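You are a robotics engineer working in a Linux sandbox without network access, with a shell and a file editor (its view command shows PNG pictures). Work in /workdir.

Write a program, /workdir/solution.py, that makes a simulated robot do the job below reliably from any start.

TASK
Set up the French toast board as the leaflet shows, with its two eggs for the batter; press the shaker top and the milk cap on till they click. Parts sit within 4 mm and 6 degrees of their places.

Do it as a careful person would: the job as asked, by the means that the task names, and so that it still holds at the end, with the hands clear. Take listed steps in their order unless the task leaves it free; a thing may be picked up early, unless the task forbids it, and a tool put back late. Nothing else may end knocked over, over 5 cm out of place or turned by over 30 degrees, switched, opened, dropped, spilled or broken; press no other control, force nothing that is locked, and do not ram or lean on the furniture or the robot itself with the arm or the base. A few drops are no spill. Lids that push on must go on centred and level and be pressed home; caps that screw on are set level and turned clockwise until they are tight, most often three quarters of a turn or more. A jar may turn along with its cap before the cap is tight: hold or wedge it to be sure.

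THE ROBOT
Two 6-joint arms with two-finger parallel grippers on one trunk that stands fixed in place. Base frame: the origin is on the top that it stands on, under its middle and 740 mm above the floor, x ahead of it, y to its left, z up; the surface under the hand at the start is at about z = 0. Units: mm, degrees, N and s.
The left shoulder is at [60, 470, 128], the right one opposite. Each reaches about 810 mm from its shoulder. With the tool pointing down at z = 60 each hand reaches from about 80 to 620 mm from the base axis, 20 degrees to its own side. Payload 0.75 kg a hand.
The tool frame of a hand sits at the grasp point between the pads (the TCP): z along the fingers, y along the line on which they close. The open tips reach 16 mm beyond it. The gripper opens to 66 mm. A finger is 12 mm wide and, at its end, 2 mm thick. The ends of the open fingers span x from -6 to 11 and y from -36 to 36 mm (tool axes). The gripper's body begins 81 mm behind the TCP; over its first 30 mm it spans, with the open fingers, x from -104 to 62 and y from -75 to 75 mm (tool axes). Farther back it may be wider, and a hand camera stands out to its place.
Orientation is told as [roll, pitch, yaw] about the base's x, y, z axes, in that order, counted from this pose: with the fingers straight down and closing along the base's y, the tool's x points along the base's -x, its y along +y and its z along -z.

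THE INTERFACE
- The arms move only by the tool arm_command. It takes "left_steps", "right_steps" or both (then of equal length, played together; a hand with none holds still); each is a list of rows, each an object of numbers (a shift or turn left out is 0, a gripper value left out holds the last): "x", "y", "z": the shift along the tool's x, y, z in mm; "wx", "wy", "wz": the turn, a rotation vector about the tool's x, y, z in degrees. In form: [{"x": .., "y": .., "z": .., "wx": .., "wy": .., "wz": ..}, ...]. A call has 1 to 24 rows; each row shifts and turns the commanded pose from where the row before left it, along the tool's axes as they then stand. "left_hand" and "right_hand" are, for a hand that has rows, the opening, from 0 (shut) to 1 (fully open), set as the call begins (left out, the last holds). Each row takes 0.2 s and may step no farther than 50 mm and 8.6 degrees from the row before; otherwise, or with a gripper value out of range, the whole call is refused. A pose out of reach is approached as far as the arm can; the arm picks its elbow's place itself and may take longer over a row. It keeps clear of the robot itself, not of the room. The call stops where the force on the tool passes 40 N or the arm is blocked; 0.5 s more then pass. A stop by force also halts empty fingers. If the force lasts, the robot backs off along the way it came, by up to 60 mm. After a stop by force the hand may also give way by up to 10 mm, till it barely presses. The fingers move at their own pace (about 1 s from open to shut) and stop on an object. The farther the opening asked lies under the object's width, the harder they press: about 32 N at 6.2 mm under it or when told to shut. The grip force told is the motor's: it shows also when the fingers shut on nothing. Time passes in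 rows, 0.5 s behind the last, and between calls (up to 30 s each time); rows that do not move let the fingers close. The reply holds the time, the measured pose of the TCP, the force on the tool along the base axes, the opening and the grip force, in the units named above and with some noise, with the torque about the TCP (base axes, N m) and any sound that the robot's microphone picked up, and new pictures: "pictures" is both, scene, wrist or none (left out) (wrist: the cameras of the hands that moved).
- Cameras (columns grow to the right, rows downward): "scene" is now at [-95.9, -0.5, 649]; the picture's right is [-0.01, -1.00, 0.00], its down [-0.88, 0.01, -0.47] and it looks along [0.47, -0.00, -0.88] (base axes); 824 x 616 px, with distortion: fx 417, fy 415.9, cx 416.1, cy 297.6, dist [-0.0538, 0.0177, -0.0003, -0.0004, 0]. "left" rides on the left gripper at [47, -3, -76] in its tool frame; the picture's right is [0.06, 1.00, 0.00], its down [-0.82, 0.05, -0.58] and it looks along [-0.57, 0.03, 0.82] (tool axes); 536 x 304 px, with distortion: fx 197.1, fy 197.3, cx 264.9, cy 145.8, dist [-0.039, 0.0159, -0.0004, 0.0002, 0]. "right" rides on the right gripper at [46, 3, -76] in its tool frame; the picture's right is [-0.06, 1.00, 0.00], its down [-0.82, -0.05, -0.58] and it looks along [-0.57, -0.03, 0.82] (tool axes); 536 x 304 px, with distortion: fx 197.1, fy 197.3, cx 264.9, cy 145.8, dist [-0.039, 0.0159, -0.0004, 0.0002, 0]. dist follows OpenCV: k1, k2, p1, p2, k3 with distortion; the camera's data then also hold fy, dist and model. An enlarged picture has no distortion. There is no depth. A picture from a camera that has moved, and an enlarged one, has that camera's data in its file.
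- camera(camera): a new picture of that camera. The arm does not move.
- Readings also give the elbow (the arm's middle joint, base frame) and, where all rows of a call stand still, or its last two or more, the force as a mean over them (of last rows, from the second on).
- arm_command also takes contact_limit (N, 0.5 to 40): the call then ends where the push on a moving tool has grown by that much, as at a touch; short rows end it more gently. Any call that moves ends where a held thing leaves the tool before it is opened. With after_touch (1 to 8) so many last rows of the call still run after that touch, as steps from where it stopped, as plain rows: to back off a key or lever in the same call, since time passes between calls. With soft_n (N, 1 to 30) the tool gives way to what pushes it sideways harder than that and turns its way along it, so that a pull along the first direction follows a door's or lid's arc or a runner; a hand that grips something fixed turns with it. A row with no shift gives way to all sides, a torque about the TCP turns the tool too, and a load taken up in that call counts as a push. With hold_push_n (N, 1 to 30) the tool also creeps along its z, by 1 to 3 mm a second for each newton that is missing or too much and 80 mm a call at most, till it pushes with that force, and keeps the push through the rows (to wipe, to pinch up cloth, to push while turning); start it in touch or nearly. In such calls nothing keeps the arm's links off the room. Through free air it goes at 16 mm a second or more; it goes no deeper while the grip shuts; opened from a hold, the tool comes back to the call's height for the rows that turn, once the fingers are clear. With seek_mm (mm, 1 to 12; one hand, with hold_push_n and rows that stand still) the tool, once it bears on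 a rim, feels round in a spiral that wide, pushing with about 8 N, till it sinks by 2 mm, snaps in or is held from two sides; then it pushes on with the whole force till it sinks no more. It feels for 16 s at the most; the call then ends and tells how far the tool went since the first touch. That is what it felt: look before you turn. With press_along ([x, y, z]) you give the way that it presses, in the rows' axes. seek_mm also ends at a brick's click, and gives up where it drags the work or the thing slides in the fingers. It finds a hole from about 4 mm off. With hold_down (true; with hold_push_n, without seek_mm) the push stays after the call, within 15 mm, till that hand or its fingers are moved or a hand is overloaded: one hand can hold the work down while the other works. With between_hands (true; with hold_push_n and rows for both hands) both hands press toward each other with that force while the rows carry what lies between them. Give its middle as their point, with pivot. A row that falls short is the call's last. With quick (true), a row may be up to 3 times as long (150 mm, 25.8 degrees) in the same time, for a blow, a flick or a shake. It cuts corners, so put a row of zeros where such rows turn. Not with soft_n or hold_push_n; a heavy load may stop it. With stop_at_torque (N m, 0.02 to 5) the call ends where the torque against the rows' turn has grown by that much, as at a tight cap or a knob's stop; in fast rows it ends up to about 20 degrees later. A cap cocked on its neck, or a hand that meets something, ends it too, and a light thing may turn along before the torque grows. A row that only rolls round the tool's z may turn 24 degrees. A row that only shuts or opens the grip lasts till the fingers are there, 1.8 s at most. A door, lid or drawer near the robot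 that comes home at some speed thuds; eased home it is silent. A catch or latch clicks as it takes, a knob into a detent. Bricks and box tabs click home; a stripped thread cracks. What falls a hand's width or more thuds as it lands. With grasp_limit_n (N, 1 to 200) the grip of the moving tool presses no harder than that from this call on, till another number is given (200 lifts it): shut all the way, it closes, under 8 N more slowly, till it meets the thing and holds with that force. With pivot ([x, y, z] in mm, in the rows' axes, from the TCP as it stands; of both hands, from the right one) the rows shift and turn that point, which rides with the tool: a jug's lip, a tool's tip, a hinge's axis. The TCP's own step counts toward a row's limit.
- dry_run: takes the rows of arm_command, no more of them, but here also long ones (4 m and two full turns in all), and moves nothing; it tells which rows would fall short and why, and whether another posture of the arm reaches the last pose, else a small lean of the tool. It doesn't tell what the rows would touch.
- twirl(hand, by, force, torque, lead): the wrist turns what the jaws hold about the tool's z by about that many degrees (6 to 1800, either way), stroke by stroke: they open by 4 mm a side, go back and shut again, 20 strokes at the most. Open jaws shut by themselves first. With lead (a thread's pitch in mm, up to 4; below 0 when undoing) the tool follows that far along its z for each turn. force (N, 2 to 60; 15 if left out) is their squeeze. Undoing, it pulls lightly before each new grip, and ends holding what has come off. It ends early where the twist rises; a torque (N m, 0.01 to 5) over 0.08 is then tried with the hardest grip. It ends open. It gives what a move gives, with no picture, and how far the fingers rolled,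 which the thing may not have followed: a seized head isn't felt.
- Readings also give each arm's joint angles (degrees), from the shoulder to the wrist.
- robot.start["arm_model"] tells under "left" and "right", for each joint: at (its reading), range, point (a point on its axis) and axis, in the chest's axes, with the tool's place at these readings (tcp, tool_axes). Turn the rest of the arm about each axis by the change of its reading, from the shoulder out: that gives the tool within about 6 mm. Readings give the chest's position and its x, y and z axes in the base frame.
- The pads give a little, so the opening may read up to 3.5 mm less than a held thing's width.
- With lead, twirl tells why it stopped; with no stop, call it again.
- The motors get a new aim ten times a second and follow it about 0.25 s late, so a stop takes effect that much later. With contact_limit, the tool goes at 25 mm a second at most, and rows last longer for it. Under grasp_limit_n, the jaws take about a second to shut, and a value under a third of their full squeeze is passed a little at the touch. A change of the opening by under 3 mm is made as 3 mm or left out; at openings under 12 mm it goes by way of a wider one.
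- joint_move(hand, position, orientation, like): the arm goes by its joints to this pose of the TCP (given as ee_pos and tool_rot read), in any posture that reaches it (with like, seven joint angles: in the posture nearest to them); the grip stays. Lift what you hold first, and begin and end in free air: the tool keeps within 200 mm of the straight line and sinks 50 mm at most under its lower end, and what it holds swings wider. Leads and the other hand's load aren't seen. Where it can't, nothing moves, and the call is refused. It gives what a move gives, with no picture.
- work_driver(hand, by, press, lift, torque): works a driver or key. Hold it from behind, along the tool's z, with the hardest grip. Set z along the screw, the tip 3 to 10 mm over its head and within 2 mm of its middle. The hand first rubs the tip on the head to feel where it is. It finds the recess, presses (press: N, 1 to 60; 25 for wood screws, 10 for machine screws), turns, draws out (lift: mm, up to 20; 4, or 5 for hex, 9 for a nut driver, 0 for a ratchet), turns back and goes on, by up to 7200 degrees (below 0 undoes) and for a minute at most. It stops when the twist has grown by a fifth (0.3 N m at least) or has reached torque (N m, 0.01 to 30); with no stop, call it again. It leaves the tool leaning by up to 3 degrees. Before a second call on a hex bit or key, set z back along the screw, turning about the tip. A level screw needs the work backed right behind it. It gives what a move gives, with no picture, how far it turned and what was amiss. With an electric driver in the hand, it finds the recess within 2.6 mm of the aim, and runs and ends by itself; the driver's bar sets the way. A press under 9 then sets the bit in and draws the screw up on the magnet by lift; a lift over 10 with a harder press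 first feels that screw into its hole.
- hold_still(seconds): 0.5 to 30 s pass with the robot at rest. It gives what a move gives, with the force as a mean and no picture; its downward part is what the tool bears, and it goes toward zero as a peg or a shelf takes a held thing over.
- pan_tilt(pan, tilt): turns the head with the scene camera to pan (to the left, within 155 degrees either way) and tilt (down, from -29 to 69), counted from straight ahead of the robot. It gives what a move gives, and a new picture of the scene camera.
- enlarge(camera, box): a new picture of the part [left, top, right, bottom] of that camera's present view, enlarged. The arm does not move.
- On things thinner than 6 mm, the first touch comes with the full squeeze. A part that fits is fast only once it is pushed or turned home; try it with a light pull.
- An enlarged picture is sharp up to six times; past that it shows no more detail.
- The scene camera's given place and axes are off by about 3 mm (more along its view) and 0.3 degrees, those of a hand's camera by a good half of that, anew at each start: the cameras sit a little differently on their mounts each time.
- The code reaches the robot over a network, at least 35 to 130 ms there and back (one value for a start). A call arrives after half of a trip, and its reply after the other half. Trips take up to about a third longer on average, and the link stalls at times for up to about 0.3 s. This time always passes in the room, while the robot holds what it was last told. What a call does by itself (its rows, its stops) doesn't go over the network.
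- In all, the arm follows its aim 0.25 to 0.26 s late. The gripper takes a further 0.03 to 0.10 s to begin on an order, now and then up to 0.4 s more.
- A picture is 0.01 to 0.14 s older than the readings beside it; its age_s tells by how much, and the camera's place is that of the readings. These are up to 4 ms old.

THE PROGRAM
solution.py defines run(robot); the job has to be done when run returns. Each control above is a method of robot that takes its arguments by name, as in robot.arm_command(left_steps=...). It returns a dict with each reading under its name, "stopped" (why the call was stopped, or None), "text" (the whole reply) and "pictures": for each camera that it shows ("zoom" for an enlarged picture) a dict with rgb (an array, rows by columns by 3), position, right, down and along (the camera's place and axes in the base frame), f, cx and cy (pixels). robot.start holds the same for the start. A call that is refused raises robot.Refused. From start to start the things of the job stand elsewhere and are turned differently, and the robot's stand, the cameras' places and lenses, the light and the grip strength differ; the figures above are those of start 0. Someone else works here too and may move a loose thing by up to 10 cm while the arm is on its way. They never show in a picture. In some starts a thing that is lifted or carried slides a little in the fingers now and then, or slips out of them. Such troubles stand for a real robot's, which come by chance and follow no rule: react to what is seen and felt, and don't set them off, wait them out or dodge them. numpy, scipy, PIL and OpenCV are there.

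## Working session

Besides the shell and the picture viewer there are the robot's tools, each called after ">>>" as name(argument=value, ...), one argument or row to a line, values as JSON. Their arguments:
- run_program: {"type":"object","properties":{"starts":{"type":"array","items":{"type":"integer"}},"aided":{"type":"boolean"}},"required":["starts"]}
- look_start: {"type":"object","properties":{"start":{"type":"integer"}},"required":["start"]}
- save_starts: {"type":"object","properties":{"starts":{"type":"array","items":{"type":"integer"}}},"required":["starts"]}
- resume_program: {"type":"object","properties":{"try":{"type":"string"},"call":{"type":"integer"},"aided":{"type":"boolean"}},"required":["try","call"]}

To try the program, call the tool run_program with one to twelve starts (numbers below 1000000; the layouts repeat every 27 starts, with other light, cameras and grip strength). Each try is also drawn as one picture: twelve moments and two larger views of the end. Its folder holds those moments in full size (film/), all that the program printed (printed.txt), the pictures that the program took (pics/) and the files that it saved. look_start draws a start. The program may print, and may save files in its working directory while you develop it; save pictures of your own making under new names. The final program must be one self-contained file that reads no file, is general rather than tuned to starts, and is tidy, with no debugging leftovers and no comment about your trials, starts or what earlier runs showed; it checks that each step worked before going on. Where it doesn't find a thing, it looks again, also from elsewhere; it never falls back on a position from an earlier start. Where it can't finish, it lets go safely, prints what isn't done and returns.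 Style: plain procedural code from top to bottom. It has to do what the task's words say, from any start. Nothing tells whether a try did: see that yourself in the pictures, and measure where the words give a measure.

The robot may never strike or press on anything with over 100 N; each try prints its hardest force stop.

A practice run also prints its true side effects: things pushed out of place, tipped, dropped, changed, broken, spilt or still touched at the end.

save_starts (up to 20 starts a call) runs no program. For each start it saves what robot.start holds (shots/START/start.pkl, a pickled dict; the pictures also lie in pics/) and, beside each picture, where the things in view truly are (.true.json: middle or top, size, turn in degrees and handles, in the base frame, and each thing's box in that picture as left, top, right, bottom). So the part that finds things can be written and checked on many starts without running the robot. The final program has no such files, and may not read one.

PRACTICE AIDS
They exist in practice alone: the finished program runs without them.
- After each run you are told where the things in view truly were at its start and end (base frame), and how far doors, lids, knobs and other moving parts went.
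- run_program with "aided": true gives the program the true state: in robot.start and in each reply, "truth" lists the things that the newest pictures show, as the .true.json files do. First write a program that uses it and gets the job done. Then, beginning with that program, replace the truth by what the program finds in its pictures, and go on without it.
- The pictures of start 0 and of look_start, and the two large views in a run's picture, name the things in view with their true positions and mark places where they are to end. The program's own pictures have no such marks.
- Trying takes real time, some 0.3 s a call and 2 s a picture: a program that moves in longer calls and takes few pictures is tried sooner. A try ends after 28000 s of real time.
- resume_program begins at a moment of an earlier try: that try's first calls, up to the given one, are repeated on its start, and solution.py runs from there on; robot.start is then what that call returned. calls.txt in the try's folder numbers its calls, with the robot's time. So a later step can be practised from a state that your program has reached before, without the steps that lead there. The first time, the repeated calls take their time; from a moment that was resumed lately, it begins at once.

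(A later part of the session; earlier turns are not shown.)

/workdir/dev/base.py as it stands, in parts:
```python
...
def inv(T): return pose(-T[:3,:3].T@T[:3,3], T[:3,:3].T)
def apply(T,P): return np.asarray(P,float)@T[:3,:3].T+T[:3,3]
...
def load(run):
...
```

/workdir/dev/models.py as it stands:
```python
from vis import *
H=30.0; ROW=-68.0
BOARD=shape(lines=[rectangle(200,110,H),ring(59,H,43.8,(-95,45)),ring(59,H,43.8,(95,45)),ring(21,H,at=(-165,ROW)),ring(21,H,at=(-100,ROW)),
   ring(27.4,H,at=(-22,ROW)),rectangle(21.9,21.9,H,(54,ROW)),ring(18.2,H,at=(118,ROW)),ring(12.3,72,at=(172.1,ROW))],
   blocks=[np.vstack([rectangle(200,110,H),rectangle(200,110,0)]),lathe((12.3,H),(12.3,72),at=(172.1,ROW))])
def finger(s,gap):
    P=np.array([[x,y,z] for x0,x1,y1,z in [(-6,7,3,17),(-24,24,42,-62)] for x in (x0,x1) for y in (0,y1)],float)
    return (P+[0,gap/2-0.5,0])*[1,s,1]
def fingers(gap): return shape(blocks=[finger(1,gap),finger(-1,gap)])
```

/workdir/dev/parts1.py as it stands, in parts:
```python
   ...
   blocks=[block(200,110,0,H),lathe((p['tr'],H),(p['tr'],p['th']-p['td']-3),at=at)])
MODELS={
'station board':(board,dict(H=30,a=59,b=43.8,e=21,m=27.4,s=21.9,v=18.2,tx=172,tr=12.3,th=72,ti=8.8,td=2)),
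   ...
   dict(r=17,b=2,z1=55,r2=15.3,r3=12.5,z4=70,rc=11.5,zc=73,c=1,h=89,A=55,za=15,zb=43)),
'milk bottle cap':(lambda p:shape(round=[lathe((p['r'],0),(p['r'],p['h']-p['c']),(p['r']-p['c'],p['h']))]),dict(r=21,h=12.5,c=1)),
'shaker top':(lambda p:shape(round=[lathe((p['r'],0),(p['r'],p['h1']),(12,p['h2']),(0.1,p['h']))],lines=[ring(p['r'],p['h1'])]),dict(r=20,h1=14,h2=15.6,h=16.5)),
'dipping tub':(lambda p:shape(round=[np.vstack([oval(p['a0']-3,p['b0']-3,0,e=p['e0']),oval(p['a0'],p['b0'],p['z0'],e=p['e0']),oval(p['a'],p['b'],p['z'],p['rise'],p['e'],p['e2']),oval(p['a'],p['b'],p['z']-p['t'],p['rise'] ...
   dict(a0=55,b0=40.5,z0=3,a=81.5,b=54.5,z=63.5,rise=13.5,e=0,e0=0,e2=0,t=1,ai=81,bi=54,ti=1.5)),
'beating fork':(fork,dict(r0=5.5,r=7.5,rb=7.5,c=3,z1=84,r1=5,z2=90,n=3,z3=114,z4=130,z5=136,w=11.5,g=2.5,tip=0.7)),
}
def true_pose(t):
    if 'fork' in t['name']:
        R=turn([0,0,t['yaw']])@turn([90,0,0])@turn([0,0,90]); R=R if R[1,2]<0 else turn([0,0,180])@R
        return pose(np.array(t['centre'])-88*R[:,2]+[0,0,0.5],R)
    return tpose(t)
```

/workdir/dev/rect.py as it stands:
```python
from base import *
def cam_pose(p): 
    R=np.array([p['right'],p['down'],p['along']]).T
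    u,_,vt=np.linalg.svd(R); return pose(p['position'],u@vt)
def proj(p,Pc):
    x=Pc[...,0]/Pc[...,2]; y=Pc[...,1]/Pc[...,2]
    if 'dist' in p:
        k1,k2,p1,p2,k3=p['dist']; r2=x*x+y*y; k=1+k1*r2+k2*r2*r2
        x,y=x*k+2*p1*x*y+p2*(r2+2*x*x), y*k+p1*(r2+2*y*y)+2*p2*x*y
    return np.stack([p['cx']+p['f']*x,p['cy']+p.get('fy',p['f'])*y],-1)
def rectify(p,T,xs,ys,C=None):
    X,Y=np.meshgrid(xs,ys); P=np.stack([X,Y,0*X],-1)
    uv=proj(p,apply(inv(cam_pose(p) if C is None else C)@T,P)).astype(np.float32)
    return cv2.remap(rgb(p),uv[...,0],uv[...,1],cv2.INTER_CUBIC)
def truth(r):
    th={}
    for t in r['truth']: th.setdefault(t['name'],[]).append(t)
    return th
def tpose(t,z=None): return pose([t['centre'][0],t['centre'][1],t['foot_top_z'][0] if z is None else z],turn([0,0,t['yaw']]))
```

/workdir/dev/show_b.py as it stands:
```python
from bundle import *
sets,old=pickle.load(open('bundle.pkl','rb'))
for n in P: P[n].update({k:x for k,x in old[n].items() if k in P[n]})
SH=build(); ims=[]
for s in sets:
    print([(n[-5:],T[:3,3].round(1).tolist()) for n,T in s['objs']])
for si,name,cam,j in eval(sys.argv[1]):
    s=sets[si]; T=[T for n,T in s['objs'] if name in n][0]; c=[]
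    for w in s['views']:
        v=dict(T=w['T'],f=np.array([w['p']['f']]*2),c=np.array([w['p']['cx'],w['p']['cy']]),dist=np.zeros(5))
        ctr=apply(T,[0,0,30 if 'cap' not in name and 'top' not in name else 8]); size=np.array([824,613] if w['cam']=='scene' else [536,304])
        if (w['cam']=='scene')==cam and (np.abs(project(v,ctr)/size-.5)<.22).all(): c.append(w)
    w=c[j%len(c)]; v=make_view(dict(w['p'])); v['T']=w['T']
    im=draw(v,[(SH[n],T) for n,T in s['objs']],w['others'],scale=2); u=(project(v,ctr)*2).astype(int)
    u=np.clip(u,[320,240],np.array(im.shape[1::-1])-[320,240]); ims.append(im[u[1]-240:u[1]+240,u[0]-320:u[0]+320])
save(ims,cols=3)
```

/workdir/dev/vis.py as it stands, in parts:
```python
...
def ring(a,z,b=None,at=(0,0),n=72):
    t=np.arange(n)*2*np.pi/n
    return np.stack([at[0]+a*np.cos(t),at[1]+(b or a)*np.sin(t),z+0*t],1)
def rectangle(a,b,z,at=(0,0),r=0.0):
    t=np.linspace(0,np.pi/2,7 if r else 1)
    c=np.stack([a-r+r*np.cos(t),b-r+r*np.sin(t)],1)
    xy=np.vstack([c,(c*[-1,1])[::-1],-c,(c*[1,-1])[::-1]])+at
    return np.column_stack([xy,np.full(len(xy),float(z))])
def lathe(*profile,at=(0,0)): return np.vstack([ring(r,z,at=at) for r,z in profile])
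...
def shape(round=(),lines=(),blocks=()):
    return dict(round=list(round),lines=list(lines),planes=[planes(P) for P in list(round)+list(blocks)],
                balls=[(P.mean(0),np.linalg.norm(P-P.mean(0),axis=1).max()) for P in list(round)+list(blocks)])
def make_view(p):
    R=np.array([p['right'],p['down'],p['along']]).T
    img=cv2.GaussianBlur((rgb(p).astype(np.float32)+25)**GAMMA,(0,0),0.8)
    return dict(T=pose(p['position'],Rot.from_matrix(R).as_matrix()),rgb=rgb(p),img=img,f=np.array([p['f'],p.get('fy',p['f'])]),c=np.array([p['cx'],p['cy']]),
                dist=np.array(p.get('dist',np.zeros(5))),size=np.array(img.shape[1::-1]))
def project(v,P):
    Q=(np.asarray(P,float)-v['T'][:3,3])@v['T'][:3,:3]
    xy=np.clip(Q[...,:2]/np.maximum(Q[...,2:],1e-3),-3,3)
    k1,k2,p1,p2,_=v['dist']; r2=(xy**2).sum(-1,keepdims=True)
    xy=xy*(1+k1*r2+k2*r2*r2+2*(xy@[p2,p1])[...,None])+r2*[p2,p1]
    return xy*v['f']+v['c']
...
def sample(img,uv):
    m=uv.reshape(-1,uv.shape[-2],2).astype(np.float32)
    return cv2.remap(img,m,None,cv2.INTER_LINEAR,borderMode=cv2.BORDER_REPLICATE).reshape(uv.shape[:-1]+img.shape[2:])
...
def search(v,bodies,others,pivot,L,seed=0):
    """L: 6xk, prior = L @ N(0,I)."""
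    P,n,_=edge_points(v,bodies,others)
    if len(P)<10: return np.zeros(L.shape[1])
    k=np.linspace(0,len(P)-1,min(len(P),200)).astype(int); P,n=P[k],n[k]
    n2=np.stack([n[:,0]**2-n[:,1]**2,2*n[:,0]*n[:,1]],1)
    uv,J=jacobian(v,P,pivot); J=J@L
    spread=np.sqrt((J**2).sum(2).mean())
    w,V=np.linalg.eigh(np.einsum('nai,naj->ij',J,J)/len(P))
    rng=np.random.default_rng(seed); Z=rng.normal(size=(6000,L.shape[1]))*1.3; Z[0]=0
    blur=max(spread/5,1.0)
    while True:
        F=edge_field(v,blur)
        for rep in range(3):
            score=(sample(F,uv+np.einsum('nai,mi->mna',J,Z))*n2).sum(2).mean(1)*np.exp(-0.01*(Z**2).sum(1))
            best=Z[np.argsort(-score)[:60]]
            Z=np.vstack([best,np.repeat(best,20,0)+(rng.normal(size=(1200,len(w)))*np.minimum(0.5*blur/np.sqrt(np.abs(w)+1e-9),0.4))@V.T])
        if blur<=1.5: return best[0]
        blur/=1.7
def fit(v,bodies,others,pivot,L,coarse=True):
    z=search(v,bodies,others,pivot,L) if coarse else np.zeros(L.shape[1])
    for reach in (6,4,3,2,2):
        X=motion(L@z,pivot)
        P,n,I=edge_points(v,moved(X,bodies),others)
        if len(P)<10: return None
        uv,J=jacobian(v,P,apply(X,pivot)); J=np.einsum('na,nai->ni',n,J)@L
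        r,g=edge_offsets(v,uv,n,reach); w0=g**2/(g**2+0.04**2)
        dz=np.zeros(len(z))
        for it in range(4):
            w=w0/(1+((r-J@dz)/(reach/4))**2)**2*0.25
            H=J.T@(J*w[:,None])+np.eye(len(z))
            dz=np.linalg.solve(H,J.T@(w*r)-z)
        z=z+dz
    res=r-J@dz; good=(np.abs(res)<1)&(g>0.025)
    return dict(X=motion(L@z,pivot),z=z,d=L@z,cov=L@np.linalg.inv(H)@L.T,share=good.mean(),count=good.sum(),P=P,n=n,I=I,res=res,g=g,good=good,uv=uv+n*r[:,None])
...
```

View /workdir/dev/a.png

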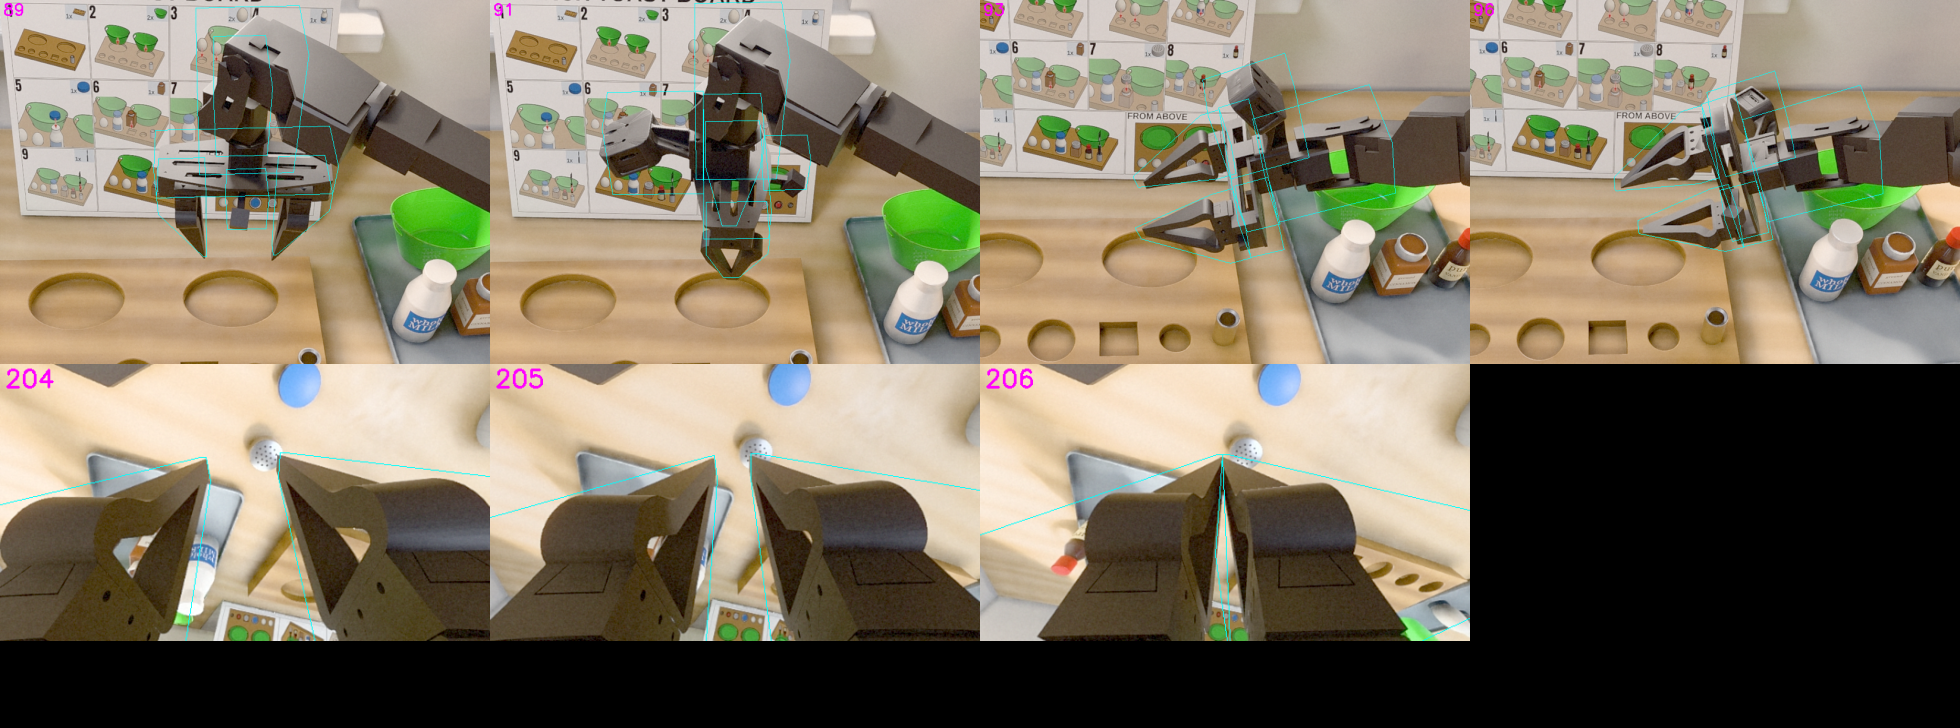

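```bash
cd /workdir/dev; ls ../shots/0 ../shots/0/pics; cat > cols.py <<'EOF'
from parts1 import *
import json,glob
KEY={'white egg':[(0,0,32)],'small milk bottle':[(0,0,95),(0,0,75)],'square cinnamon shaker':[(0,0,77),(0,0,50)],'vanilla bottle':[(0,0,83),(0,0,57)],'milk bottle cap':[(0,0,10)],'shaker top':[(0,0,16)],'dipping tub':[(0,0,35)],'beating fork':[(0,0,45)],'station board':[(0,0,30)],'egg tray':[(0,-130,4)],'french toast board leaflet':[(0,-70,30)]}
S={}
for s in range(40):
    st=pickle.load(open(f'../shots/{s}/start.pkl','rb')); tr=json.load(open(glob.glob(f'../shots/{s}/pics/*scene.true.json')[0]))
    tr=tr if isinstance(tr,list) else tr['things']
    v=make_view(st['pictures']['scene']); im=np.log(cv2.GaussianBlur(v['rgb'].astype(np.float32),(0,0),1.2)+15)
    G=np.stack(np.meshgrid(np.arange(100,500,10),np.arange(-500,500,10),[0]),-1).reshape(-1,3)
    ref=np.median(sample(im,project(v,G)),0); S.setdefault('ref',[]).append(np.r_[ref[0]-ref[1],ref[2]-ref[1],ref[1]])
    for t in tr:
        for k in KEY.get(t['name'],[]):
            c=sample(im,project(v,apply(true_pose(t),[k])))[0]-ref
            S.setdefault((t['name'],k),[]).append(np.r_[c[0]-c[1],c[2]-c[1],c[1]])
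for k,x in S.items(): print(str(k)[-40:].rjust(40),len(x),*[np.percentile(np.array(x)[:,i],[0,15,50,85,100]) for i in range(3)])
EOF
python cols.py
```

```text
../shots/0:
pics
start.pkl

../shots/0/pics:
000_left.json
000_left.png
000_left.true.json
000_right.json
000_right.png
000_right.true.json
000_scene.json
000_scene.png
000_scene.true.json
                                     ref 40 [0.08 0.13 0.18 0.21 0.26] [-0.41 -0.36 -0.29 -0.26 -0.23] [4.59 4.86 4.96 5.07 5.25]
           ('station board', (0, 0, 30)) 40 [0.01 0.05 0.08 0.12 0.19] [-0.46 -0.18 -0.01  0.05  0.11] [-0.22 -0.14  0.02  0.13  0.34]
             ('dipping tub', (0, 0, 35)) 80 [-1.93 -1.67 -1.49 -0.87 -0.  ] [-1.77 -1.64 -1.38 -0.59 -0.21] [-1.45 -0.31 -0.04  0.22  0.42]
               ('white egg', (0, 0, 32)) 80 [-0.18 -0.13 -0.11 -0.09 -0.01] [0.12 0.16 0.19 0.23 0.29] [-0.04  0.16  0.3   0.4   0.64]
       ('small milk bottle', (0, 0, 95)) 40 [-0.19 -0.15 -0.13 -0.09 -0.06] [0.15 0.18 0.22 0.25 0.28] [-0.1   0.19  0.33  0.51  0.78]
       ('small milk bottle', (0, 0, 75)) 40 [-0.19 -0.14 -0.1  -0.06 -0.01] [0.12 0.15 0.19 0.23 0.26] [-0.19  0.01  0.23  0.35  0.5 ]
  ('square cinnamon shaker', (0, 0, 77)) 40 [0.25 0.36 0.39 0.43 0.5 ] [-0.61 -0.57 -0.46 -0.37 -0.16] [-1.07 -0.84 -0.73 -0.54 -0.33]
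  ('square cinnamon shaker', (0, 0, 50)) 40 [-0.12 -0.05  0.15  0.27  0.4 ] [-0.62 -0.26 -0.06  0.17  0.26] [-0.89 -0.77 -0.55 -0.19  0.13]
          ('vanilla bottle', (0, 0, 83)) 40 [0.55 1.12 1.21 1.29 1.36] [-0.39 -0.32 -0.2  -0.15 -0.09] [-1.61 -1.45 -1.25 -1.1  -0.65]
          ('vanilla bottle', (0, 0, 57)) 40 [0.03 0.13 0.24 0.56 0.9 ] [-0.37 -0.22 -0.05  0.04  0.18] [-1.8  -1.62 -1.34 -1.12 -0.78]
            ('beating fork', (0, 0, 45)) 40 [-0.26 -0.19 -0.14 -0.09  0.  ] [0.12 0.22 0.28 0.31 0.37] [-1.31 -1.1  -0.83 -0.38  0.02]
         ('milk bottle cap', (0, 0, 10)) 40 [-1.21 -1.14 -1.   -0.9  -0.81] [0.76 0.8  0.84 0.88 0.93] [-0.82 -0.47 -0.39 -0.32 -0.09]
              ('shaker top', (0, 0, 16)) 40 [-0.18 -0.13 -0.12 -0.09  0.01] [0.15 0.17 0.2  0.24 0.29] [-0.63 -0.52 -0.42 -0.25  0.05]
ench toast board leaflet', (0, -70, 30)) 40 [-0.06  0.06  0.15  0.26  0.33] [-0.56 -0.43 -0.28 -0.16  0.18] [-1.78 -1.22 -0.99 -0.55 -0.5 ]
              ('egg tray', (0, -130, 4)) 40 [-0.3  -0.24 -0.23 -0.2  -0.12] [0.22 0.25 0.3  0.35 0.38] [-0.14  0.08  0.17  0.27  0.33]
```

```bash
cd /workdir/dev; python -c "
from base import *
L=load('../runs/008_start6')
r=[r for n,name,kw,r in L if name=='arm_command'][3]
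for k,v in r.items():
    if k not in('text','truth'): print(k,repr(v)[:200])
L=load('../runs/011_start9')
for n in (16,17): print(L[n][1],{k:v for k,v in list(L[n][3]['pictures'].values())[0].items()}, [k for k in L[n][3]])
"
```

```text
stopped None
time 18.4
left_ee_pos [330.4, 449.3, 254.2]
left_tool_rot [0.1, 1.4, 0.1]
left_wrist_force [0.8, -0.4, 0.3]
left_mean force [1.7, -0.27, 0.34]
left_wrist_torque [0.03, 0.04, 0.0]
left_finger_gap 66.0
left_grasp_force 0.1
left_joint angles [4.4, -15.6, 0.0, 101.6, 0.0, 95.4, 4.5]
left_elbow [37.2, 472.1, 433.0]
right_ee_pos [322.5, -57.7, 160.5]
right_tool_rot [-1.2, 0.7, 1.0]
right_wrist_force [-1.8, -2.8, -0.8]
right_mean force [-1.68, -3.01, -0.72]
right_wrist_torque [-0.05, 0.04, 0.08]
right_finger_gap 66.0
right_grasp_force 0.0
right_joint angles [57.6, 28.0, 0.0, 62.9, -0.1, 90.5, 56.6]
right_elbow [164.1, -307.1, 364.8]
right joints allow a turn about the tool's z of [110.0, -230.0]
chest position [0.1, -0.1, 128.1]
chest axes [[1.0, 0.0, 0.0], [0.0, 1.0, 0.0], [0.0, 0.0, 1.0]]
head pan, tilt [3.0, 60.8]
pictures {}
camera {'position': array([345.3,  -2. , 207.4]), 'right': array([ 0.94, -0.3 , -0.17]), 'down': array([ 0.02, -0.45,  0.89]), 'along': array([-0.34, -0.84, -0.41]), 'f': 197.1, 'cx': 264.9, 'cy': 145.8, 'fy': 197.3, 'dist': array([-0.04,  0.02, -0.  ,  0.  ,  0.  ]), 'model': 'radial', 'age_s': 0.099, 'file': '../runs/011_start9/pics/016_left.png'} ['stopped', 'text', 'taken', 'truth', 'pictures']
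enlarge {'position': array([345.3,  -2. , 207.3]), 'right': array([ 0.94, -0.3 , -0.17]), 'down': array([ 0.02, -0.45,  0.9 ]), 'along': array([-0.34, -0.84, -0.41]), 'f': 513.8, 'cx': 283.9, 'cy': 302.3, 'age_s': 0.115, 'file': '../runs/011_start9/pics/017_zoom.png'} ['stopped', 'text', '2.61 times; it has an f, cx and cy of its own', 'truth', 'pictures']
```

```bash
cd /workdir/dev; python - <<'EOF'
s=open('parts1.py').read()
s=s.replace("'beating fork':(fork","""'egg tray':(tray,TR),'milk and spice tray':(tray,TR),
'beating fork':(fork""")
s=s.replace("MODELS={","""TR=dict(a=105,b=155,r=12,z=10,i=1.5,h=12,i0=1,zs=5)
def tray(p): return shape(round=[np.vstack([rectangle(p['b']-p['i0'],p['a']-p['i0'],0,r=p['r']-p['i0']),rectangle(p['b'],p['a'],p['zs'],r=p['r']),rectangle(p['b'],p['a'],p['z'],r=p['r']),rectangle(p['b']-p['i'],p['a']-p['i'],p['h'],r=p['r']-p['i'])])[:,[1,0,2]]])
MODELS={""")
s=s.replace("lathe((p['r'],0),(p['r'],p['h']-p['c']),(p['r']-p['c'],p['h']))]),dict(r=21,h=12.5,c=1))","lathe((p['r'],0),(p['r'],p['h']))],lines=[ring(p['r'],p['h'])]),dict(r=20.5,h=12.5))")
s=s.replace("lathe((p['r'],0),(p['r'],p['h1']),(12,p['h2']),(0.1,p['h']))]","lathe((p['r'],0),(p['r'],p['h1']))]")
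open('parts1.py','w').write(s)
EOF
cat > addtray.py <<'EOF'
from bundle import *
sets,old=pickle.load(open('bundle.pkl','rb'))
for s,run in zip(sets,('011_start9','011_start3')):
    th=truth(load('../runs/'+run)[0][3])
    for n in ('egg tray','milk and spice tray'): s['objs'].append([n,tpose(th[n][0])]); old[n]={}
pickle.dump((sets,old),open('bundle.pkl','wb'))
EOF
cp bundle.pkl bundle0.pkl; python addtray.py; python bundle.py "[6,5,4,3,3,3,3]" | tail -12; rm -f a.png; python show_b.py "[(0,'fork',True,0),(0,'fork',False,0),(0,'fork',False,1),(0,'top',True,0),(0,'tub',False,0),(0,'tub',True,0)]" >/dev/null
```

```text
3 {' board': 0.23, 'ng tub': 0.32, 'g tray': 0.2, 'e tray': 0.4, 'te egg': 0.17, 'bottle': 0.37, 'shaker': 0.31, 'g fork': 0.26, 'er top': 0.22, 'le cap': 0.17}
station board {'H': 30.49, 'a': 59.25, 'b': 43.82, 'e': 21.3, 'm': 27.53, 's': 21.96, 'v': 18.26, 'tx': 172.38, 'tr': 12.24, 'th': 72.14, 'ti': 8.65, 'td': 1.83}
white egg {'r': 22.05, 'h': 57.51, 'k': 1.99, 'k2': -0.22}
small milk bottle {'r': 26.01, 'b': 3.52, 'z1': 66.15, 'r2': 21.4, 'rn': 16.04, 'z3': 92.82, 'zf': 103.66, 'rf': 17.47, 'c': 1.53, 'h': 111.17, 'A': 44.43, 'za': 24.34, 'zb': 56.11}
square cinnamon shaker {'a': 20.82, 'b': 3.99, 'zb': 67.45, 'rn': 16.87, 'c': 0.86, 'h': 79.53, 'ri': 14.6, 'w': 17.97, 'za': 18.55, 'zc': 47.9}
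vanilla bottle {'r': 17.2, 'b': 2.7, 'z1': 55.99, 'r2': 14.21, 'r3': 10.89, 'z4': 69.37, 'rc': 10.88, 'zc': 74.18, 'c': 0.8, 'h': 89.16, 'A': 60.9, 'za': 20.15, 'zb': 45.73}
milk bottle cap {'r': 20.47, 'h': 12.03}
shaker top {'r': 19.67, 'h1': 16.37, 'h2': 15.6, 'h': 16.5}
dipping tub {'a0': 52.27, 'b0': 38.45, 'z0': 3.33, 'a': 82.32, 'b': 53.71, 'z': 66.62, 'rise': 11.31, 'e': -0.49, 'e0': 0.71, 'e2': -0.54, 't': 0.14, 'ai': 82.21, 'bi': 53.7, 'ti': 0.09}
egg tray {'a': 104.4, 'b': 154.4, 'r': 11.89, 'z': 9.07, 'i': 1.75, 'h': 12.29, 'i0': 0.68, 'zs': 6.83}
milk and spice tray {'a': 104.57, 'b': 154.62, 'r': 11.72, 'z': 10.19, 'i': 1.66, 'h': 12.43, 'i0': 0.95, 'zs': 9.98}
beating fork {'r0': 4.93, 'r': 7.34, 'rb': 7.24, 'c': 2.74, 'z1': 87.39, 'r1': 5.01, 'z2': 91.82, 'n': 2.86, 'z3': 118.02, 'z4': 131.98, 'z5': 139.88, 'w': 11.76, 'g': 1.46, 'tip': 0.87}Traceback (most recent call last):
  File "/workdir/dev/show_b.py", line 13, in <module>
    w=c[j%len(c)]; v=make_view(dict(w['p'])); v['T']=w['T']
        ~^~~~~~~
ZeroDivisionError: integer modulo by zero
```

View /workdir/dev/a.png

```text
The path /workdir/dev/a.png does not exist. Please provide a valid path.
```

```bash
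mkdir -p /workdir/dev/src; cd /workdir/dev/src; cat > 1_geometry.py <<'EOF'
"""Sets up the French toast board with two soft-jointed arms.

Every thing is known by its shape, which is matched to the edges in the pictures. The hand
cameras also tell how far the arms' readings are off. Each step of the leaflet is planned clear of
everything else, carried out by feel, checked with the scene camera and repeated if it failed.
Units are mm, degrees and N; a pose is a 4 x 4 matrix.
"""
from itertools import product
from types import SimpleNamespace as Record

import cv2
import numpy as np
from scipy.spatial import ConvexHull
from scipy.spatial.transform import Rotation


class Setback(Exception):
    """A move did not go as planned."""


# Geometry

def turn(vector):
    return cv2.Rodrigues(np.radians(np.array(vector, float)))[0]


def turn_of(matrix):
    return Rotation.from_matrix(matrix[:3, :3]).as_rotvec(degrees=True)


def pose(place=(0, 0, 0), rotation=np.eye(3)):
    matrix = np.eye(4)
    matrix[:3, :3], matrix[:3, 3] = rotation, place
    return matrix


def yawed(angle):
    return pose(rotation=turn([0, 0, angle]))


def raised(frame, height):
    return pose([0, 0, height]) @ frame


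def inverse(frame):
    return pose(-frame[:3, 3] @ frame[:3, :3], frame[:3, :3].T)


def apply(frame, points):
    return np.asarray(points, float) @ frame[:3, :3].T + frame[:3, 3]


def unit(vectors):
    return vectors / np.maximum(np.linalg.norm(vectors, axis=-1, keepdims=True), 1e-9)


def tilt(axis):
    return np.degrees(np.arccos(np.clip(axis[2], -1, 1)))


def motion(twist, pivot):
    """The rigid motion that shifts the pivot by twist[:3] and turns about it by twist[3:]."""
    rotation = turn(twist[3:])
    return pose(pivot - rotation @ pivot + twist[:3], rotation)


def twist_of(change, pivot):
    return np.r_[apply(change, pivot) - pivot, turn_of(change)]


def between(start, end, shares):
    twist = twist_of(end @ inverse(start), start[:3, 3])
    return [motion(twist * share, start[:3, 3]) @ start for share in shares]


EOF
cat > 2_shapes.py <<'EOF'
# Shapes, each in its own frame with z up from its foot

def ring(radius, z, at=(0, 0), across=None):
    angles = np.radians(np.arange(0, 360, 6))
    return np.column_stack([at[0] + radius * np.cos(angles),
                            at[1] + (across or radius) * np.sin(angles), z + 0 * angles])


def lathe(*profile, at=(0, 0)):
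    return np.vstack([ring(radius, z, at) for radius, z in profile])


def rectangle(a, b, z, at=(0, 0), corner=0):
    angles = np.linspace(0, np.pi / 2, 5 if corner else 1)
    arc = np.column_stack([np.cos(angles), np.sin(angles)]) * corner + [a - corner, b - corner]
    outline = np.vstack([arc, arc[::-1] * [-1, 1], -arc, arc[::-1] * [1, -1]]) + at
    return np.column_stack([outline, np.full(len(outline), z)])


def box(xs, ys, zs):
    return np.array(list(product(xs, ys, zs)), float)


def labels(radius, half_angle, low, high):
    angles = np.radians(np.linspace(-half_angle, half_angle, 17))
    arc = radius * np.column_stack([np.sin(angles), np.cos(angles), 0 * angles])
    outline = np.vstack([arc + [0, 0, low], arc[::-1] + [0, 0, high]])
    return [outline, outline * [-1, -1, 1]]


def shape(hulls=(), lines=(), blocks=()):
    """Hulls are convex solids whose outline shows, blocks only take up room, lines are edges."""
    solids = []
    for points in [*hulls, *blocks]:
        planes = np.unique(ConvexHull(points).equations.round(4), axis=0)
        middle = points.mean(0)
        solids.append(Record(points=points, planes=planes, middle=middle,
                             radius=np.linalg.norm(points - middle, axis=1).max()))
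    return Record(hulls=hulls, lines=lines, solids=solids,
                  points=np.vstack([*hulls, *lines, *blocks]))


BOARD_TOP, HOLE_FLOOR, ROW = 30.3, 16, -68
OVALS, EGG_HOLES = [(-95, 45), (95, 45)], [(-165, ROW), (-100, ROW)]
MILK_HOLE, SQUARE_HOLE, VANILLA_HOLE, TUBE = (-22, ROW), (54, ROW), (118, ROW), (172.2, ROW)
TUBE_TOP = 72
TUB_FOOT = ring(52.3, 3.3, across=38.5)
TUB_RIM = ring(82.2, 66.3 + 11.5 * ring(1, 0)[:, 0] ** 2, across=53.7)
FORK_HEAD = np.array([(0, y, z) for y, z in [
    (2.9, 91), (2.9, 118), (11.7, 132), (11.7, 140), (10.2, 176), (8.5, 176), (7, 140),
    (5.5, 140), (4, 176), (2.3, 176), (0.7, 140)]], float)
FORK_OUTLINE = np.vstack([FORK_HEAD, FORK_HEAD[::-1] * [1, -1, 1]])
SHAKER_LABEL = box((20.8,), (-18, 18), (18.5, 47.9))[[0, 1, 3, 2]]

BOARD = shape(
    lines=[rectangle(200, 110, BOARD_TOP), rectangle(22, 22, BOARD_TOP, SQUARE_HOLE),
           *(ring(59.2, BOARD_TOP, at, 43.8) for at in OVALS),
           *(ring(21.3, BOARD_TOP, at) for at in EGG_HOLES),
           ring(27.5, BOARD_TOP, MILK_HOLE), ring(18.2, BOARD_TOP, VANILLA_HOLE),
           ring(12.2, TUBE_TOP, TUBE), ring(8.6, TUBE_TOP - 1.8, TUBE)],
    blocks=[box((-200, 200), (-110, 110), (0, BOARD_TOP)),
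            lathe((12.2, BOARD_TOP), (12.2, TUBE_TOP - 4), at=TUBE)])
TRAY = shape(
    lines=[rectangle(104, 154, 10.5, corner=12)],
    blocks=[box((-104, 104), (-154, 154), (0, 4)),
            *(box((s * 99, s * 104), (-154, 154), (0, 12)) for s in (1, -1)),
            *(box((-104, 104), (s * 149, s * 154), (0, 12)) for s in (1, -1))])
TUB = shape([np.vstack([ring(49.3, 0, across=35.5), TUB_FOOT, TUB_RIM])], [TUB_RIM])
EGG = shape([lathe(*((22 * np.sin(a) * (1 + 0.104 * np.cos(a)), 28.5 * (1 - np.cos(a)))
                     for a in np.linspace(0.05, np.pi - 0.05, 21)))])
MILK = shape([lathe((22.5, 0), (26, 3.5), (26, 66.2), (21.4, 78), (16, 92.6)),
              lathe((16, 92.6), (16, 103.4)), lathe((17.5, 103.4), (17.5, 109.2), (16, 110.7))],
             labels(26, 44.4, 24.3, 56))
SHAKER = shape([np.vstack([rectangle(17, 17, 0), rectangle(20.8, 20.8, 3.8, corner=3.8),
                           rectangle(20.8, 20.8, 63.6, corner=3.8), rectangle(17, 17, 67.4)]),
                lathe((16.9, 67.4), (16.9, 78.5), (16, 79.4))],
               [ring(14.6, 79.4), *(apply(yawed(a), SHAKER_LABEL) for a in range(0, 360, 90))])
VANILLA = shape([lathe((14.4, 0), (17.1, 2.7), (17.1, 56), (14.2, 62), (10.9, 66), (9, 69.4)),
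                 lathe((10.9, 74.2), (10.9, 88.3), (10.2, 89))], labels(17.1, 61, 20.2, 45.7))
CAP = shape([lathe((20.5, 0), (20.5, 12.2))], [ring(20.5, 12.2)])
TOP = shape([lathe((19.7, 0), (19.7, 16.4))], [ring(19.7, 16.4)])
FORK = shape([lathe((4.9, 0), (7.3, 2.8), (7.3, 87.4), (5.3, 91.3))], [FORK_OUTLINE])


def fingers(gap):
    finger = np.vstack([box((-7, 9), (0, 3), (17,)), box((-24, 27), (0, 38), (-62, -81))])
    return [(finger + [0, gap / 2, 0]) * [1, side, 1] for side in (1, -1)]


GRIPPER_BODY = [box((-26, 26), (-75, 75), (-111, -81)), box((-104, -26), (-23, 23), (-165, -81)),
                box((26, 62), (-16, 16), (-111, -78)), box((-32, 32), (-38, 38), (-225, -111))]


EOF
cat > 3_vision.py <<'EOF'
# Matching shapes to pictures. A body is a pair of a shape and its pose.

def make_view(picture, correction):
    axes = np.column_stack([picture[key] for key in ("right", "down", "along")])
    frame = correction @ pose(picture["position"], Rotation.from_matrix(axes).as_matrix())
    image = cv2.GaussianBlur(picture["rgb"].astype(np.float32) + 25, (0, 0), 0.8)
    slope = (cv2.Sobel(image, -1, 1, 0) + 1j * cv2.Sobel(image, -1, 0, 1)) / (8 * image)
    grain = (slope ** 2).sum(2) / ((np.abs(slope) ** 2).sum(2) + 0.04 ** 2)
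    return Record(frame=frame, image=image, size=np.array(image.shape[1::-1]), f=picture["f"],
                  centre=np.array([picture["cx"], picture["cy"]]),
                  grain=np.dstack([grain.real, grain.imag]).astype(np.float32))


def project(view, points):
    local = (points - view.frame[:3, 3]) @ view.frame[:3, :3]
    return view.centre + view.f * local[..., :2] / np.maximum(local[..., 2:], 1)


def in_picture(view, pixels, margin=3):
    return ((pixels > margin) & (pixels < view.size - 1 - margin)).all(-1)


def sample(image, pixels):
    spots = pixels.reshape(-1, *pixels.shape[-2:]).astype(np.float32)
    values = cv2.remap(image, spots, None, cv2.INTER_LINEAR, borderMode=cv2.BORDER_REPLICATE)
    return values.reshape(pixels.shape[:-1] + image.shape[2:])


def hidden(points, eye, bodies):
    covered = np.zeros(len(points), bool)
    for form, frame in bodies:
        local, origin = apply(inverse(frame), points), apply(inverse(frame), eye)
        rays = unit(local - origin)
        for solid in form.solids:
            miss = np.linalg.norm(np.cross(solid.middle - origin, rays), axis=1)
            near = np.flatnonzero((miss < solid.radius) & ~covered)
            normals, offsets = solid.planes[:, :3], solid.planes[:, 3] + 0.5
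            at_point, at_eye = local[near] @ normals.T + offsets, normals @ origin + offsets
            cut = at_point / (at_point - at_eye + 1e-9)
            enters = np.where(at_point > at_eye, cut, 0).max(1, initial=0)
            covered[near] = enters < np.where(at_point > at_eye, 1, cut).min(1, initial=1)
    return covered


def edge_points(view, bodies, others=(), spacing=5):
    """Points on the edges of the bodies that the view shows, and the edges' normals in it."""
    eye, loops = view.frame[:3, 3], []
    for form, frame in bodies:
        loops += [apply(frame, line) for line in form.lines]
        for hull in form.hulls:
            points = apply(frame, hull)
            ahead = unit(points.mean(0) - eye)
            side = unit(np.cross(ahead, [0.3, 0.5, 0.8]))
            flat = (points - eye) @ np.column_stack([side, np.cross(ahead, side)])
            flat *= 1000 / np.maximum((points - eye) @ ahead, 1)[:, None]
            loops.append(points[cv2.convexHull(flat.astype(np.float32), returnPoints=False)[:, 0]])
    starts = np.vstack(loops)
    spans = np.vstack([np.roll(loop, -1, 0) for loop in loops]) - starts
    counts = (np.linalg.norm(spans, axis=1) / 3).astype(int) + 1
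    steps = np.repeat(spans / counts[:, None], counts, 0)
    starts = np.repeat(starts, counts, 0) + steps * np.concatenate([*map(np.arange, counts)])[:, None]
    begin, end = project(view, starts), project(view, starts + steps)
    lengths = np.linalg.norm(end - begin, axis=1) * in_picture(view, begin)
    lengths *= (starts - eye) @ view.frame[:3, 2] > 20
    run = np.cumsum(lengths)
    marks = np.arange(spacing / 2, run[-1], spacing)
    k = np.searchsorted(run, marks)
    points = starts[k] + steps[k] * (1 - (run[k] - marks) / lengths[k])[:, None]
    shown = in_picture(view, project(view, points)) & ~hidden(points, eye, [*bodies, *others])
    return points[shown], unit(end - begin)[k][shown, ::-1] * [1, -1]


def edge_offsets(view, pixels, normals, reach):
    """How far along each normal the likeliest edge of the picture lies, and its contrast."""
    offsets = np.arange(-reach - 1.5, reach + 1.6, 0.5)
    along = np.arange(-2, 3)[:, None, None] * (normals[:, ::-1] * [1, -1])[:, None, None]
    grid = pixels[:, None, None] + along + offsets[:, None] * normals[:, None, None]
    profile = sample(view.image, grid).mean(1)
    profile /= profile.mean(1, keepdims=True)
    slope, offsets = np.linalg.norm(profile[:, 2:] - profile[:, :-2], axis=2), offsets[2:-2]
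    before, peak, after = slope[:, :-2], slope[:, 1:-1], slope[:, 2:]
    worth = (peak >= before) * (peak > after) * np.sqrt(peak) * np.exp(-(offsets / reach) ** 2)
    best = np.arange(len(pixels)), worth.argmax(1)
    before, peak, after = before[best], peak[best], after[best]
    fine = 0.25 * (before - after) / np.minimum(before - 2 * peak + after, -1e-9)
    return offsets[best[1]] + fine * (worth[best] > 0), peak * (worth[best] > 0)


def alignment(grain, pixels, normals):
    """How well the picture's edges at these pixels run across these normals, from -1 to 1."""
    doubled = np.column_stack([normals[:, 0] ** 2 - normals[:, 1] ** 2, 2 * normals.prod(1)])
    return (sample(grain, pixels) * doubled).sum(-1)


def pixel_rates(view, points, pivot):
    pixels = project(view, points)
    rates = [project(view, apply(motion(twist, pivot), points)) - pixels for twist in np.eye(6) / 100]
    return pixels, 100 * np.stack(rates, -1)


def rough_match(views, bodies, others, pivot, spread):
    """Tries random motions, ever finer, and gives the one that lays most edges onto edges."""
    sights = []
    for view in views:
        points, normals = edge_points(view, bodies, others)
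        if len(points) >= 10:
            few = slice(None, None, len(points) // 150 + 1)
            pixels, rates = pixel_rates(view, points[few], pivot)
            sights.append((view, pixels, normals[few], rates @ spread))
    size = spread.shape[1]
    if not sights:
        return np.zeros(size)
    rates = np.concatenate([sight[3] for sight in sights])
    gains, modes = np.linalg.eigh(np.einsum("nai,naj->ij", rates, rates) / len(rates))
    random = np.random.default_rng(0)
    trials = 1.3 * random.normal(size=(5000, size)) * np.linspace(0, 1, 5000)[:, None] ** 0.2
    for blur in np.geomspace(max(np.sqrt(gains.sum()) / 5, 1.2), 1.2, 4):
        grains = [cv2.GaussianBlur(sight[0].grain, (0, 0), blur) for sight in sights]
        for _ in range(3):
            score = sum(alignment(grain, pixels + np.einsum("nai,mi->mna", rates, trials), normals).sum(1)
                        for grain, (_, pixels, normals, rates) in zip(grains, sights))
            best = trials[np.argsort(-score * np.exp(-0.01 * (trials ** 2).sum(1)))[:50]]
            strides = np.minimum(0.5 * blur / np.sqrt(np.abs(gains) + 1e-9), 0.4)
            trials = np.vstack([best, np.repeat(best, 16, 0) + random.normal(size=(800, size)) * strides @ modes.T])
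    return best[0]


def match(views, bodies, others, pivot, spread):
    """Moves the bodies together till their edges fit the views.

    The motion is the twist spread @ amounts about the pivot, with amounts about 1 in size. Gives
    that motion, the amounts, their covariance, and the share of the edge points that were found.
    """
    amounts = rough_match(views, bodies, others, pivot, spread)
    for reach in (5, 3, 2, 2):
        change = motion(spread @ amounts, pivot)
        parts = []
        for view in views:
            points, normals = edge_points(view, [(form, change @ frame) for form, frame in bodies], others)
            if len(points) >= 10:
                pixels, rates = pixel_rates(view, points, apply(change, pivot))
                parts.append((np.einsum("na,nai->ni", normals, rates) @ spread,
                              *edge_offsets(view, pixels, normals, reach), alignment(view.grain, pixels, normals)))
        if not parts:
            return Record(share=0, count=0)
        rates, offsets, contrast, aligned = map(np.concatenate, zip(*parts))
        step = np.zeros(len(amounts))
        for _ in range(4):
            misfit = (offsets - rates @ step) / (reach / 3.5)
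            weights = 0.25 * contrast ** 2 / (contrast ** 2 + 0.04 ** 2) / (1 + misfit ** 2) ** 2
            information = rates.T @ (rates * weights[:, None]) + np.eye(len(amounts))
            step = np.linalg.solve(information, rates.T @ (weights * offsets) - amounts)
        amounts = amounts + step
    found = (np.abs(offsets - rates @ step) < 1.2) & (aligned > 0.1)
    return Record(change=motion(spread @ amounts, pivot), amounts=amounts,
                  covariance=np.linalg.inv(information), share=found.mean(), count=len(found))


EOF
cat > ../testfind.py <<'EOF'
import sys,pickle,json,glob,time
sys.path.insert(0,'/workdir/dev')
from parts1 import true_pose
import vis
exec(open('/workdir/dev/src/1_geometry.py').read()+open('/workdir/dev/src/2_shapes.py').read()+open('/workdir/dev/src/3_vision.py').read())
np.set_printoptions(linewidth=200, suppress=True, precision=2)
LYING=turn([0,90,0])
K={ # shape,key,colour box,rests,period,step
'station board':(BOARD,(0,0,30),[(-.08,.3),(-.5,.15),(-.6,.5)],[(np.eye(3),0)],360,3,8),
'egg tray':(TRAY,(0,-130,4),[(-.4,-.1),(.15,.5),(-.6,.6)],[(np.eye(3),0)],180,3,8),
'milk and spice tray':(TRAY,(0,-130,4),[(-.4,-.1),(.15,.5),(-.6,.6)],[(np.eye(3),0)],180,3,8),
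'dipping tub':(TUB,(0,0,35),[(-9,-.6),(-9,-.3),(-9,9)],[(np.eye(3),4)],180,10,4),
'vanilla bottle':(VANILLA,(0,0,83),[(.7,9),(-9,9),(-9,9)],[(np.eye(3),4)],180,20,3),
'milk bottle cap':(CAP,(0,0,10),[(-9,-.55),(.55,9),(-9,9)],[(np.eye(3),2)],360,360,3),
'square cinnamon shaker':(SHAKER,(0,0,72),[(.2,.7),(-.8,0),(-1.5,-.2)],[(np.eye(3),4)],90,15,3),
'small milk bottle':(MILK,(0,0,90),[(-.25,.03),(.08,.35),(-.25,9)],[(np.eye(3),4)],180,15,3),
'white egg':(EGG,(0,0,32),[(-.25,.03),(.08,.35),(-.25,9)],[(np.eye(3),4)],360,360,3),
'beating fork':(FORK,(0,0,45),[(-.4,.2),(-.1,.5),(-9,-.5)],[(LYING,18)],360,4,3),
'shaker top':(TOP,(0,0,15),[(-.3,.05),(.08,.4),(-.9,.7)],[(np.eye(3),2)],360,360,2),
}
def guesses(view,k,known):
    form,key,colour,rests,period,ystep,step=k
    tone=np.log(view.image-10)-view.table; tone=np.dstack([tone[...,0]-tone[...,1],tone[...,2]-tone[...,1],tone[...,1]])
    lo,hi=np.array(colour).T; mask=cv2.dilate(((tone>lo)&(tone<hi)).all(2).astype(np.float32),np.ones((3,3)))
    grid=np.array(list(product(range(40,580,step),range(-600,600,step),[0])),float)
    grain=cv2.GaussianBlur(view.grain,(0,0),step*view.f/750/2.5); out=[]
    for R,lift in rests:
        spots=grid+[0,0,lift+(R@key)[2]]; px=project(view,spots)
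        spots=spots[in_picture(view,px)]; px=project(view,spots).round().astype(int); spots=spots[mask[px[:,1],px[:,0]]>0]
        spots=spots[~hidden(spots,view.frame[:3,3],known)]
        cells=spots[:,:2]//(step*40)@[1000,1]
        for c in np.unique(cells):
            m=spots[cells==c]; mid=m.mean(0); best=None
            for yaw in range(0,period,ystep):
                T=pose(mid,turn([0,0,yaw])@R)@pose(-np.array(key))
                P,n=edge_points(view,[(form,T)],spacing=max(2,step*view.f/400))
                if len(P)<10: continue
                s=alignment(grain,project(view,P+(m-mid)[:,None]),n).sum(1)/(len(P)+5); j=s.argmax()
                if best is None or s[j]>best[0]: best=(s[j],pose(m[j]-mid)@T)
            if best: out.append(best)
    return sorted(out,key=lambda g:-g[0])
for s in eval(sys.argv[1]):
    st=pickle.load(open(f'/workdir/shots/{s}/start.pkl','rb')); tr=json.load(open(glob.glob(f'/workdir/shots/{s}/pics/*scene.true.json')[0]))
    tr=tr if isinstance(tr,list) else tr['things']
    p=dict(st['pictures']['scene']); Km=np.array([[p['f'],0,p['cx']],[0,p['fy'],p['cy']],[0,0,1]]); K2=Km.copy(); K2[1,1]=p['f']
    p['rgb']=cv2.undistort(p['rgb'],Km,np.array(p['dist']),None,K2); v=make_view(p,np.eye(4))
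    G=np.array(list(product(range(100,500,10),range(-500,500,10),[0])),float); v.table=np.median(sample(np.log(v.image-10),project(v,G)),0)
    known=[]; line=[]; t0=time.time()
    for name,k in K.items():
        ts=[true_pose(t) for t in tr if t['name']==name or ('tray' in name and 'tray' in t['name'])]
        for rep in range(2 if name in('dipping tub','white egg') else 1):
            g=guesses(v,k,known); rank=None
            for i,(sc,T) in enumerate(g[:8]):
                if min([np.linalg.norm(T[:2,3]-U[:2,3]) for U in ts]+[99])<16: rank=i; break
            wrong=[sc for sc,T in g if min([np.linalg.norm(T[:2,3]-U[:2,3]) for U in ts]+[99])>30]
            line.append(f"{name.split()[-1][:4]}:{rank}/{g[rank][0] if rank is not None else 0:.2f}/{wrong[0] if wrong else 0:.2f}".replace('0.','.'))
            if rank is not None:
                known.append((k[0],raised(g[rank][1],8) if 0 else g[rank][1]))
    print(s,*line,round(time.time()-t0),flush=True)
EOF
cd ..; python testfind.py "range(8)"
```

```text
0 boar:0/.48/.23 tray:None/.00/.55 tray:None/.00/.55 tub:0/.78/.31 tub:0/.69/.37 bott:0/.63/.00 cap:0/.81/.35 shak:0/.64/.41 bott:0/.65/.47 egg:0/.66/.50 egg:0/.62/.50 fork:None/.00/.63 top:0/.76/.42 16
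1 boar:0/.54/.25 tray:None/.00/.54 tray:None/.00/.54 tub:0/.75/.36 tub:0/.63/.36 bott:0/.62/.13 cap:0/.79/.00 shak:0/.65/.39 bott:0/.66/.36 egg:0/.66/.34 egg:0/.53/.34 fork:None/.00/.80 top:0/.64/.47 16
2 boar:0/.47/.20 tray:None/.00/.57 tray:None/.00/.57 tub:0/.76/.41 tub:None/.00/.41 bott:0/.66/-.02 cap:0/.84/.41 shak:0/.67/.29 bott:0/.65/.34 egg:0/.68/.40 egg:2/.34/.40 fork:None/.00/.72 top:0/.70/.37 17
3 boar:0/.43/.20 tray:None/.00/.59 tray:None/.00/.59 tub:0/.76/.41 tub:0/.45/.41 bott:0/.64/.00 cap:0/.81/.45 shak:0/.60/.22 bott:0/.61/.40 egg:0/.53/.33 egg:0/.52/.33 fork:None/.00/.75 top:0/.71/.59 16
4 boar:0/.47/.22 tray:None/.00/.53 tray:None/.00/.53 tub:0/.76/.31 tub:0/.68/.32 bott:0/.52/.00 cap:0/.84/.43 shak:0/.63/.23 bott:0/.62/.42 egg:0/.57/.50 egg:None/.00/.50 fork:5/.61/.71 top:0/.73/.61 16
5 boar:0/.55/.22 tray:None/.00/.52 tray:None/.00/.52 tub:0/.78/.38 tub:0/.71/.33 bott:0/.63/.00 cap:0/.85/.41 shak:0/.69/.31 bott:0/.67/.37 egg:0/.65/.37 egg:0/.43/.37 fork:6/.62/.72 top:0/.67/.42 17
6 boar:0/.47/.25 tray:None/.00/.49 tray:None/.00/.49 tub:0/.80/.26 tub:0/.62/.29 bott:0/.48/.00 cap:0/.85/.37 shak:0/.61/.28 bott:0/.68/.37 egg:0/.73/.42 egg:0/.69/.42 fork:5/.56/.71 top:0/.70/.39 15
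7 boar:0/.52/.27 tray:None/.00/.56 tray:None/.00/.56 tub:0/.77/.35 tub:0/.66/.31 bott:0/.54/.00 cap:0/.78/.21 shak:0/.66/.34 bott:0/.67/.34 egg:0/.72/.41 egg:0/.65/.41 fork:None/.00/.71 top:0/.69/.39 16
```

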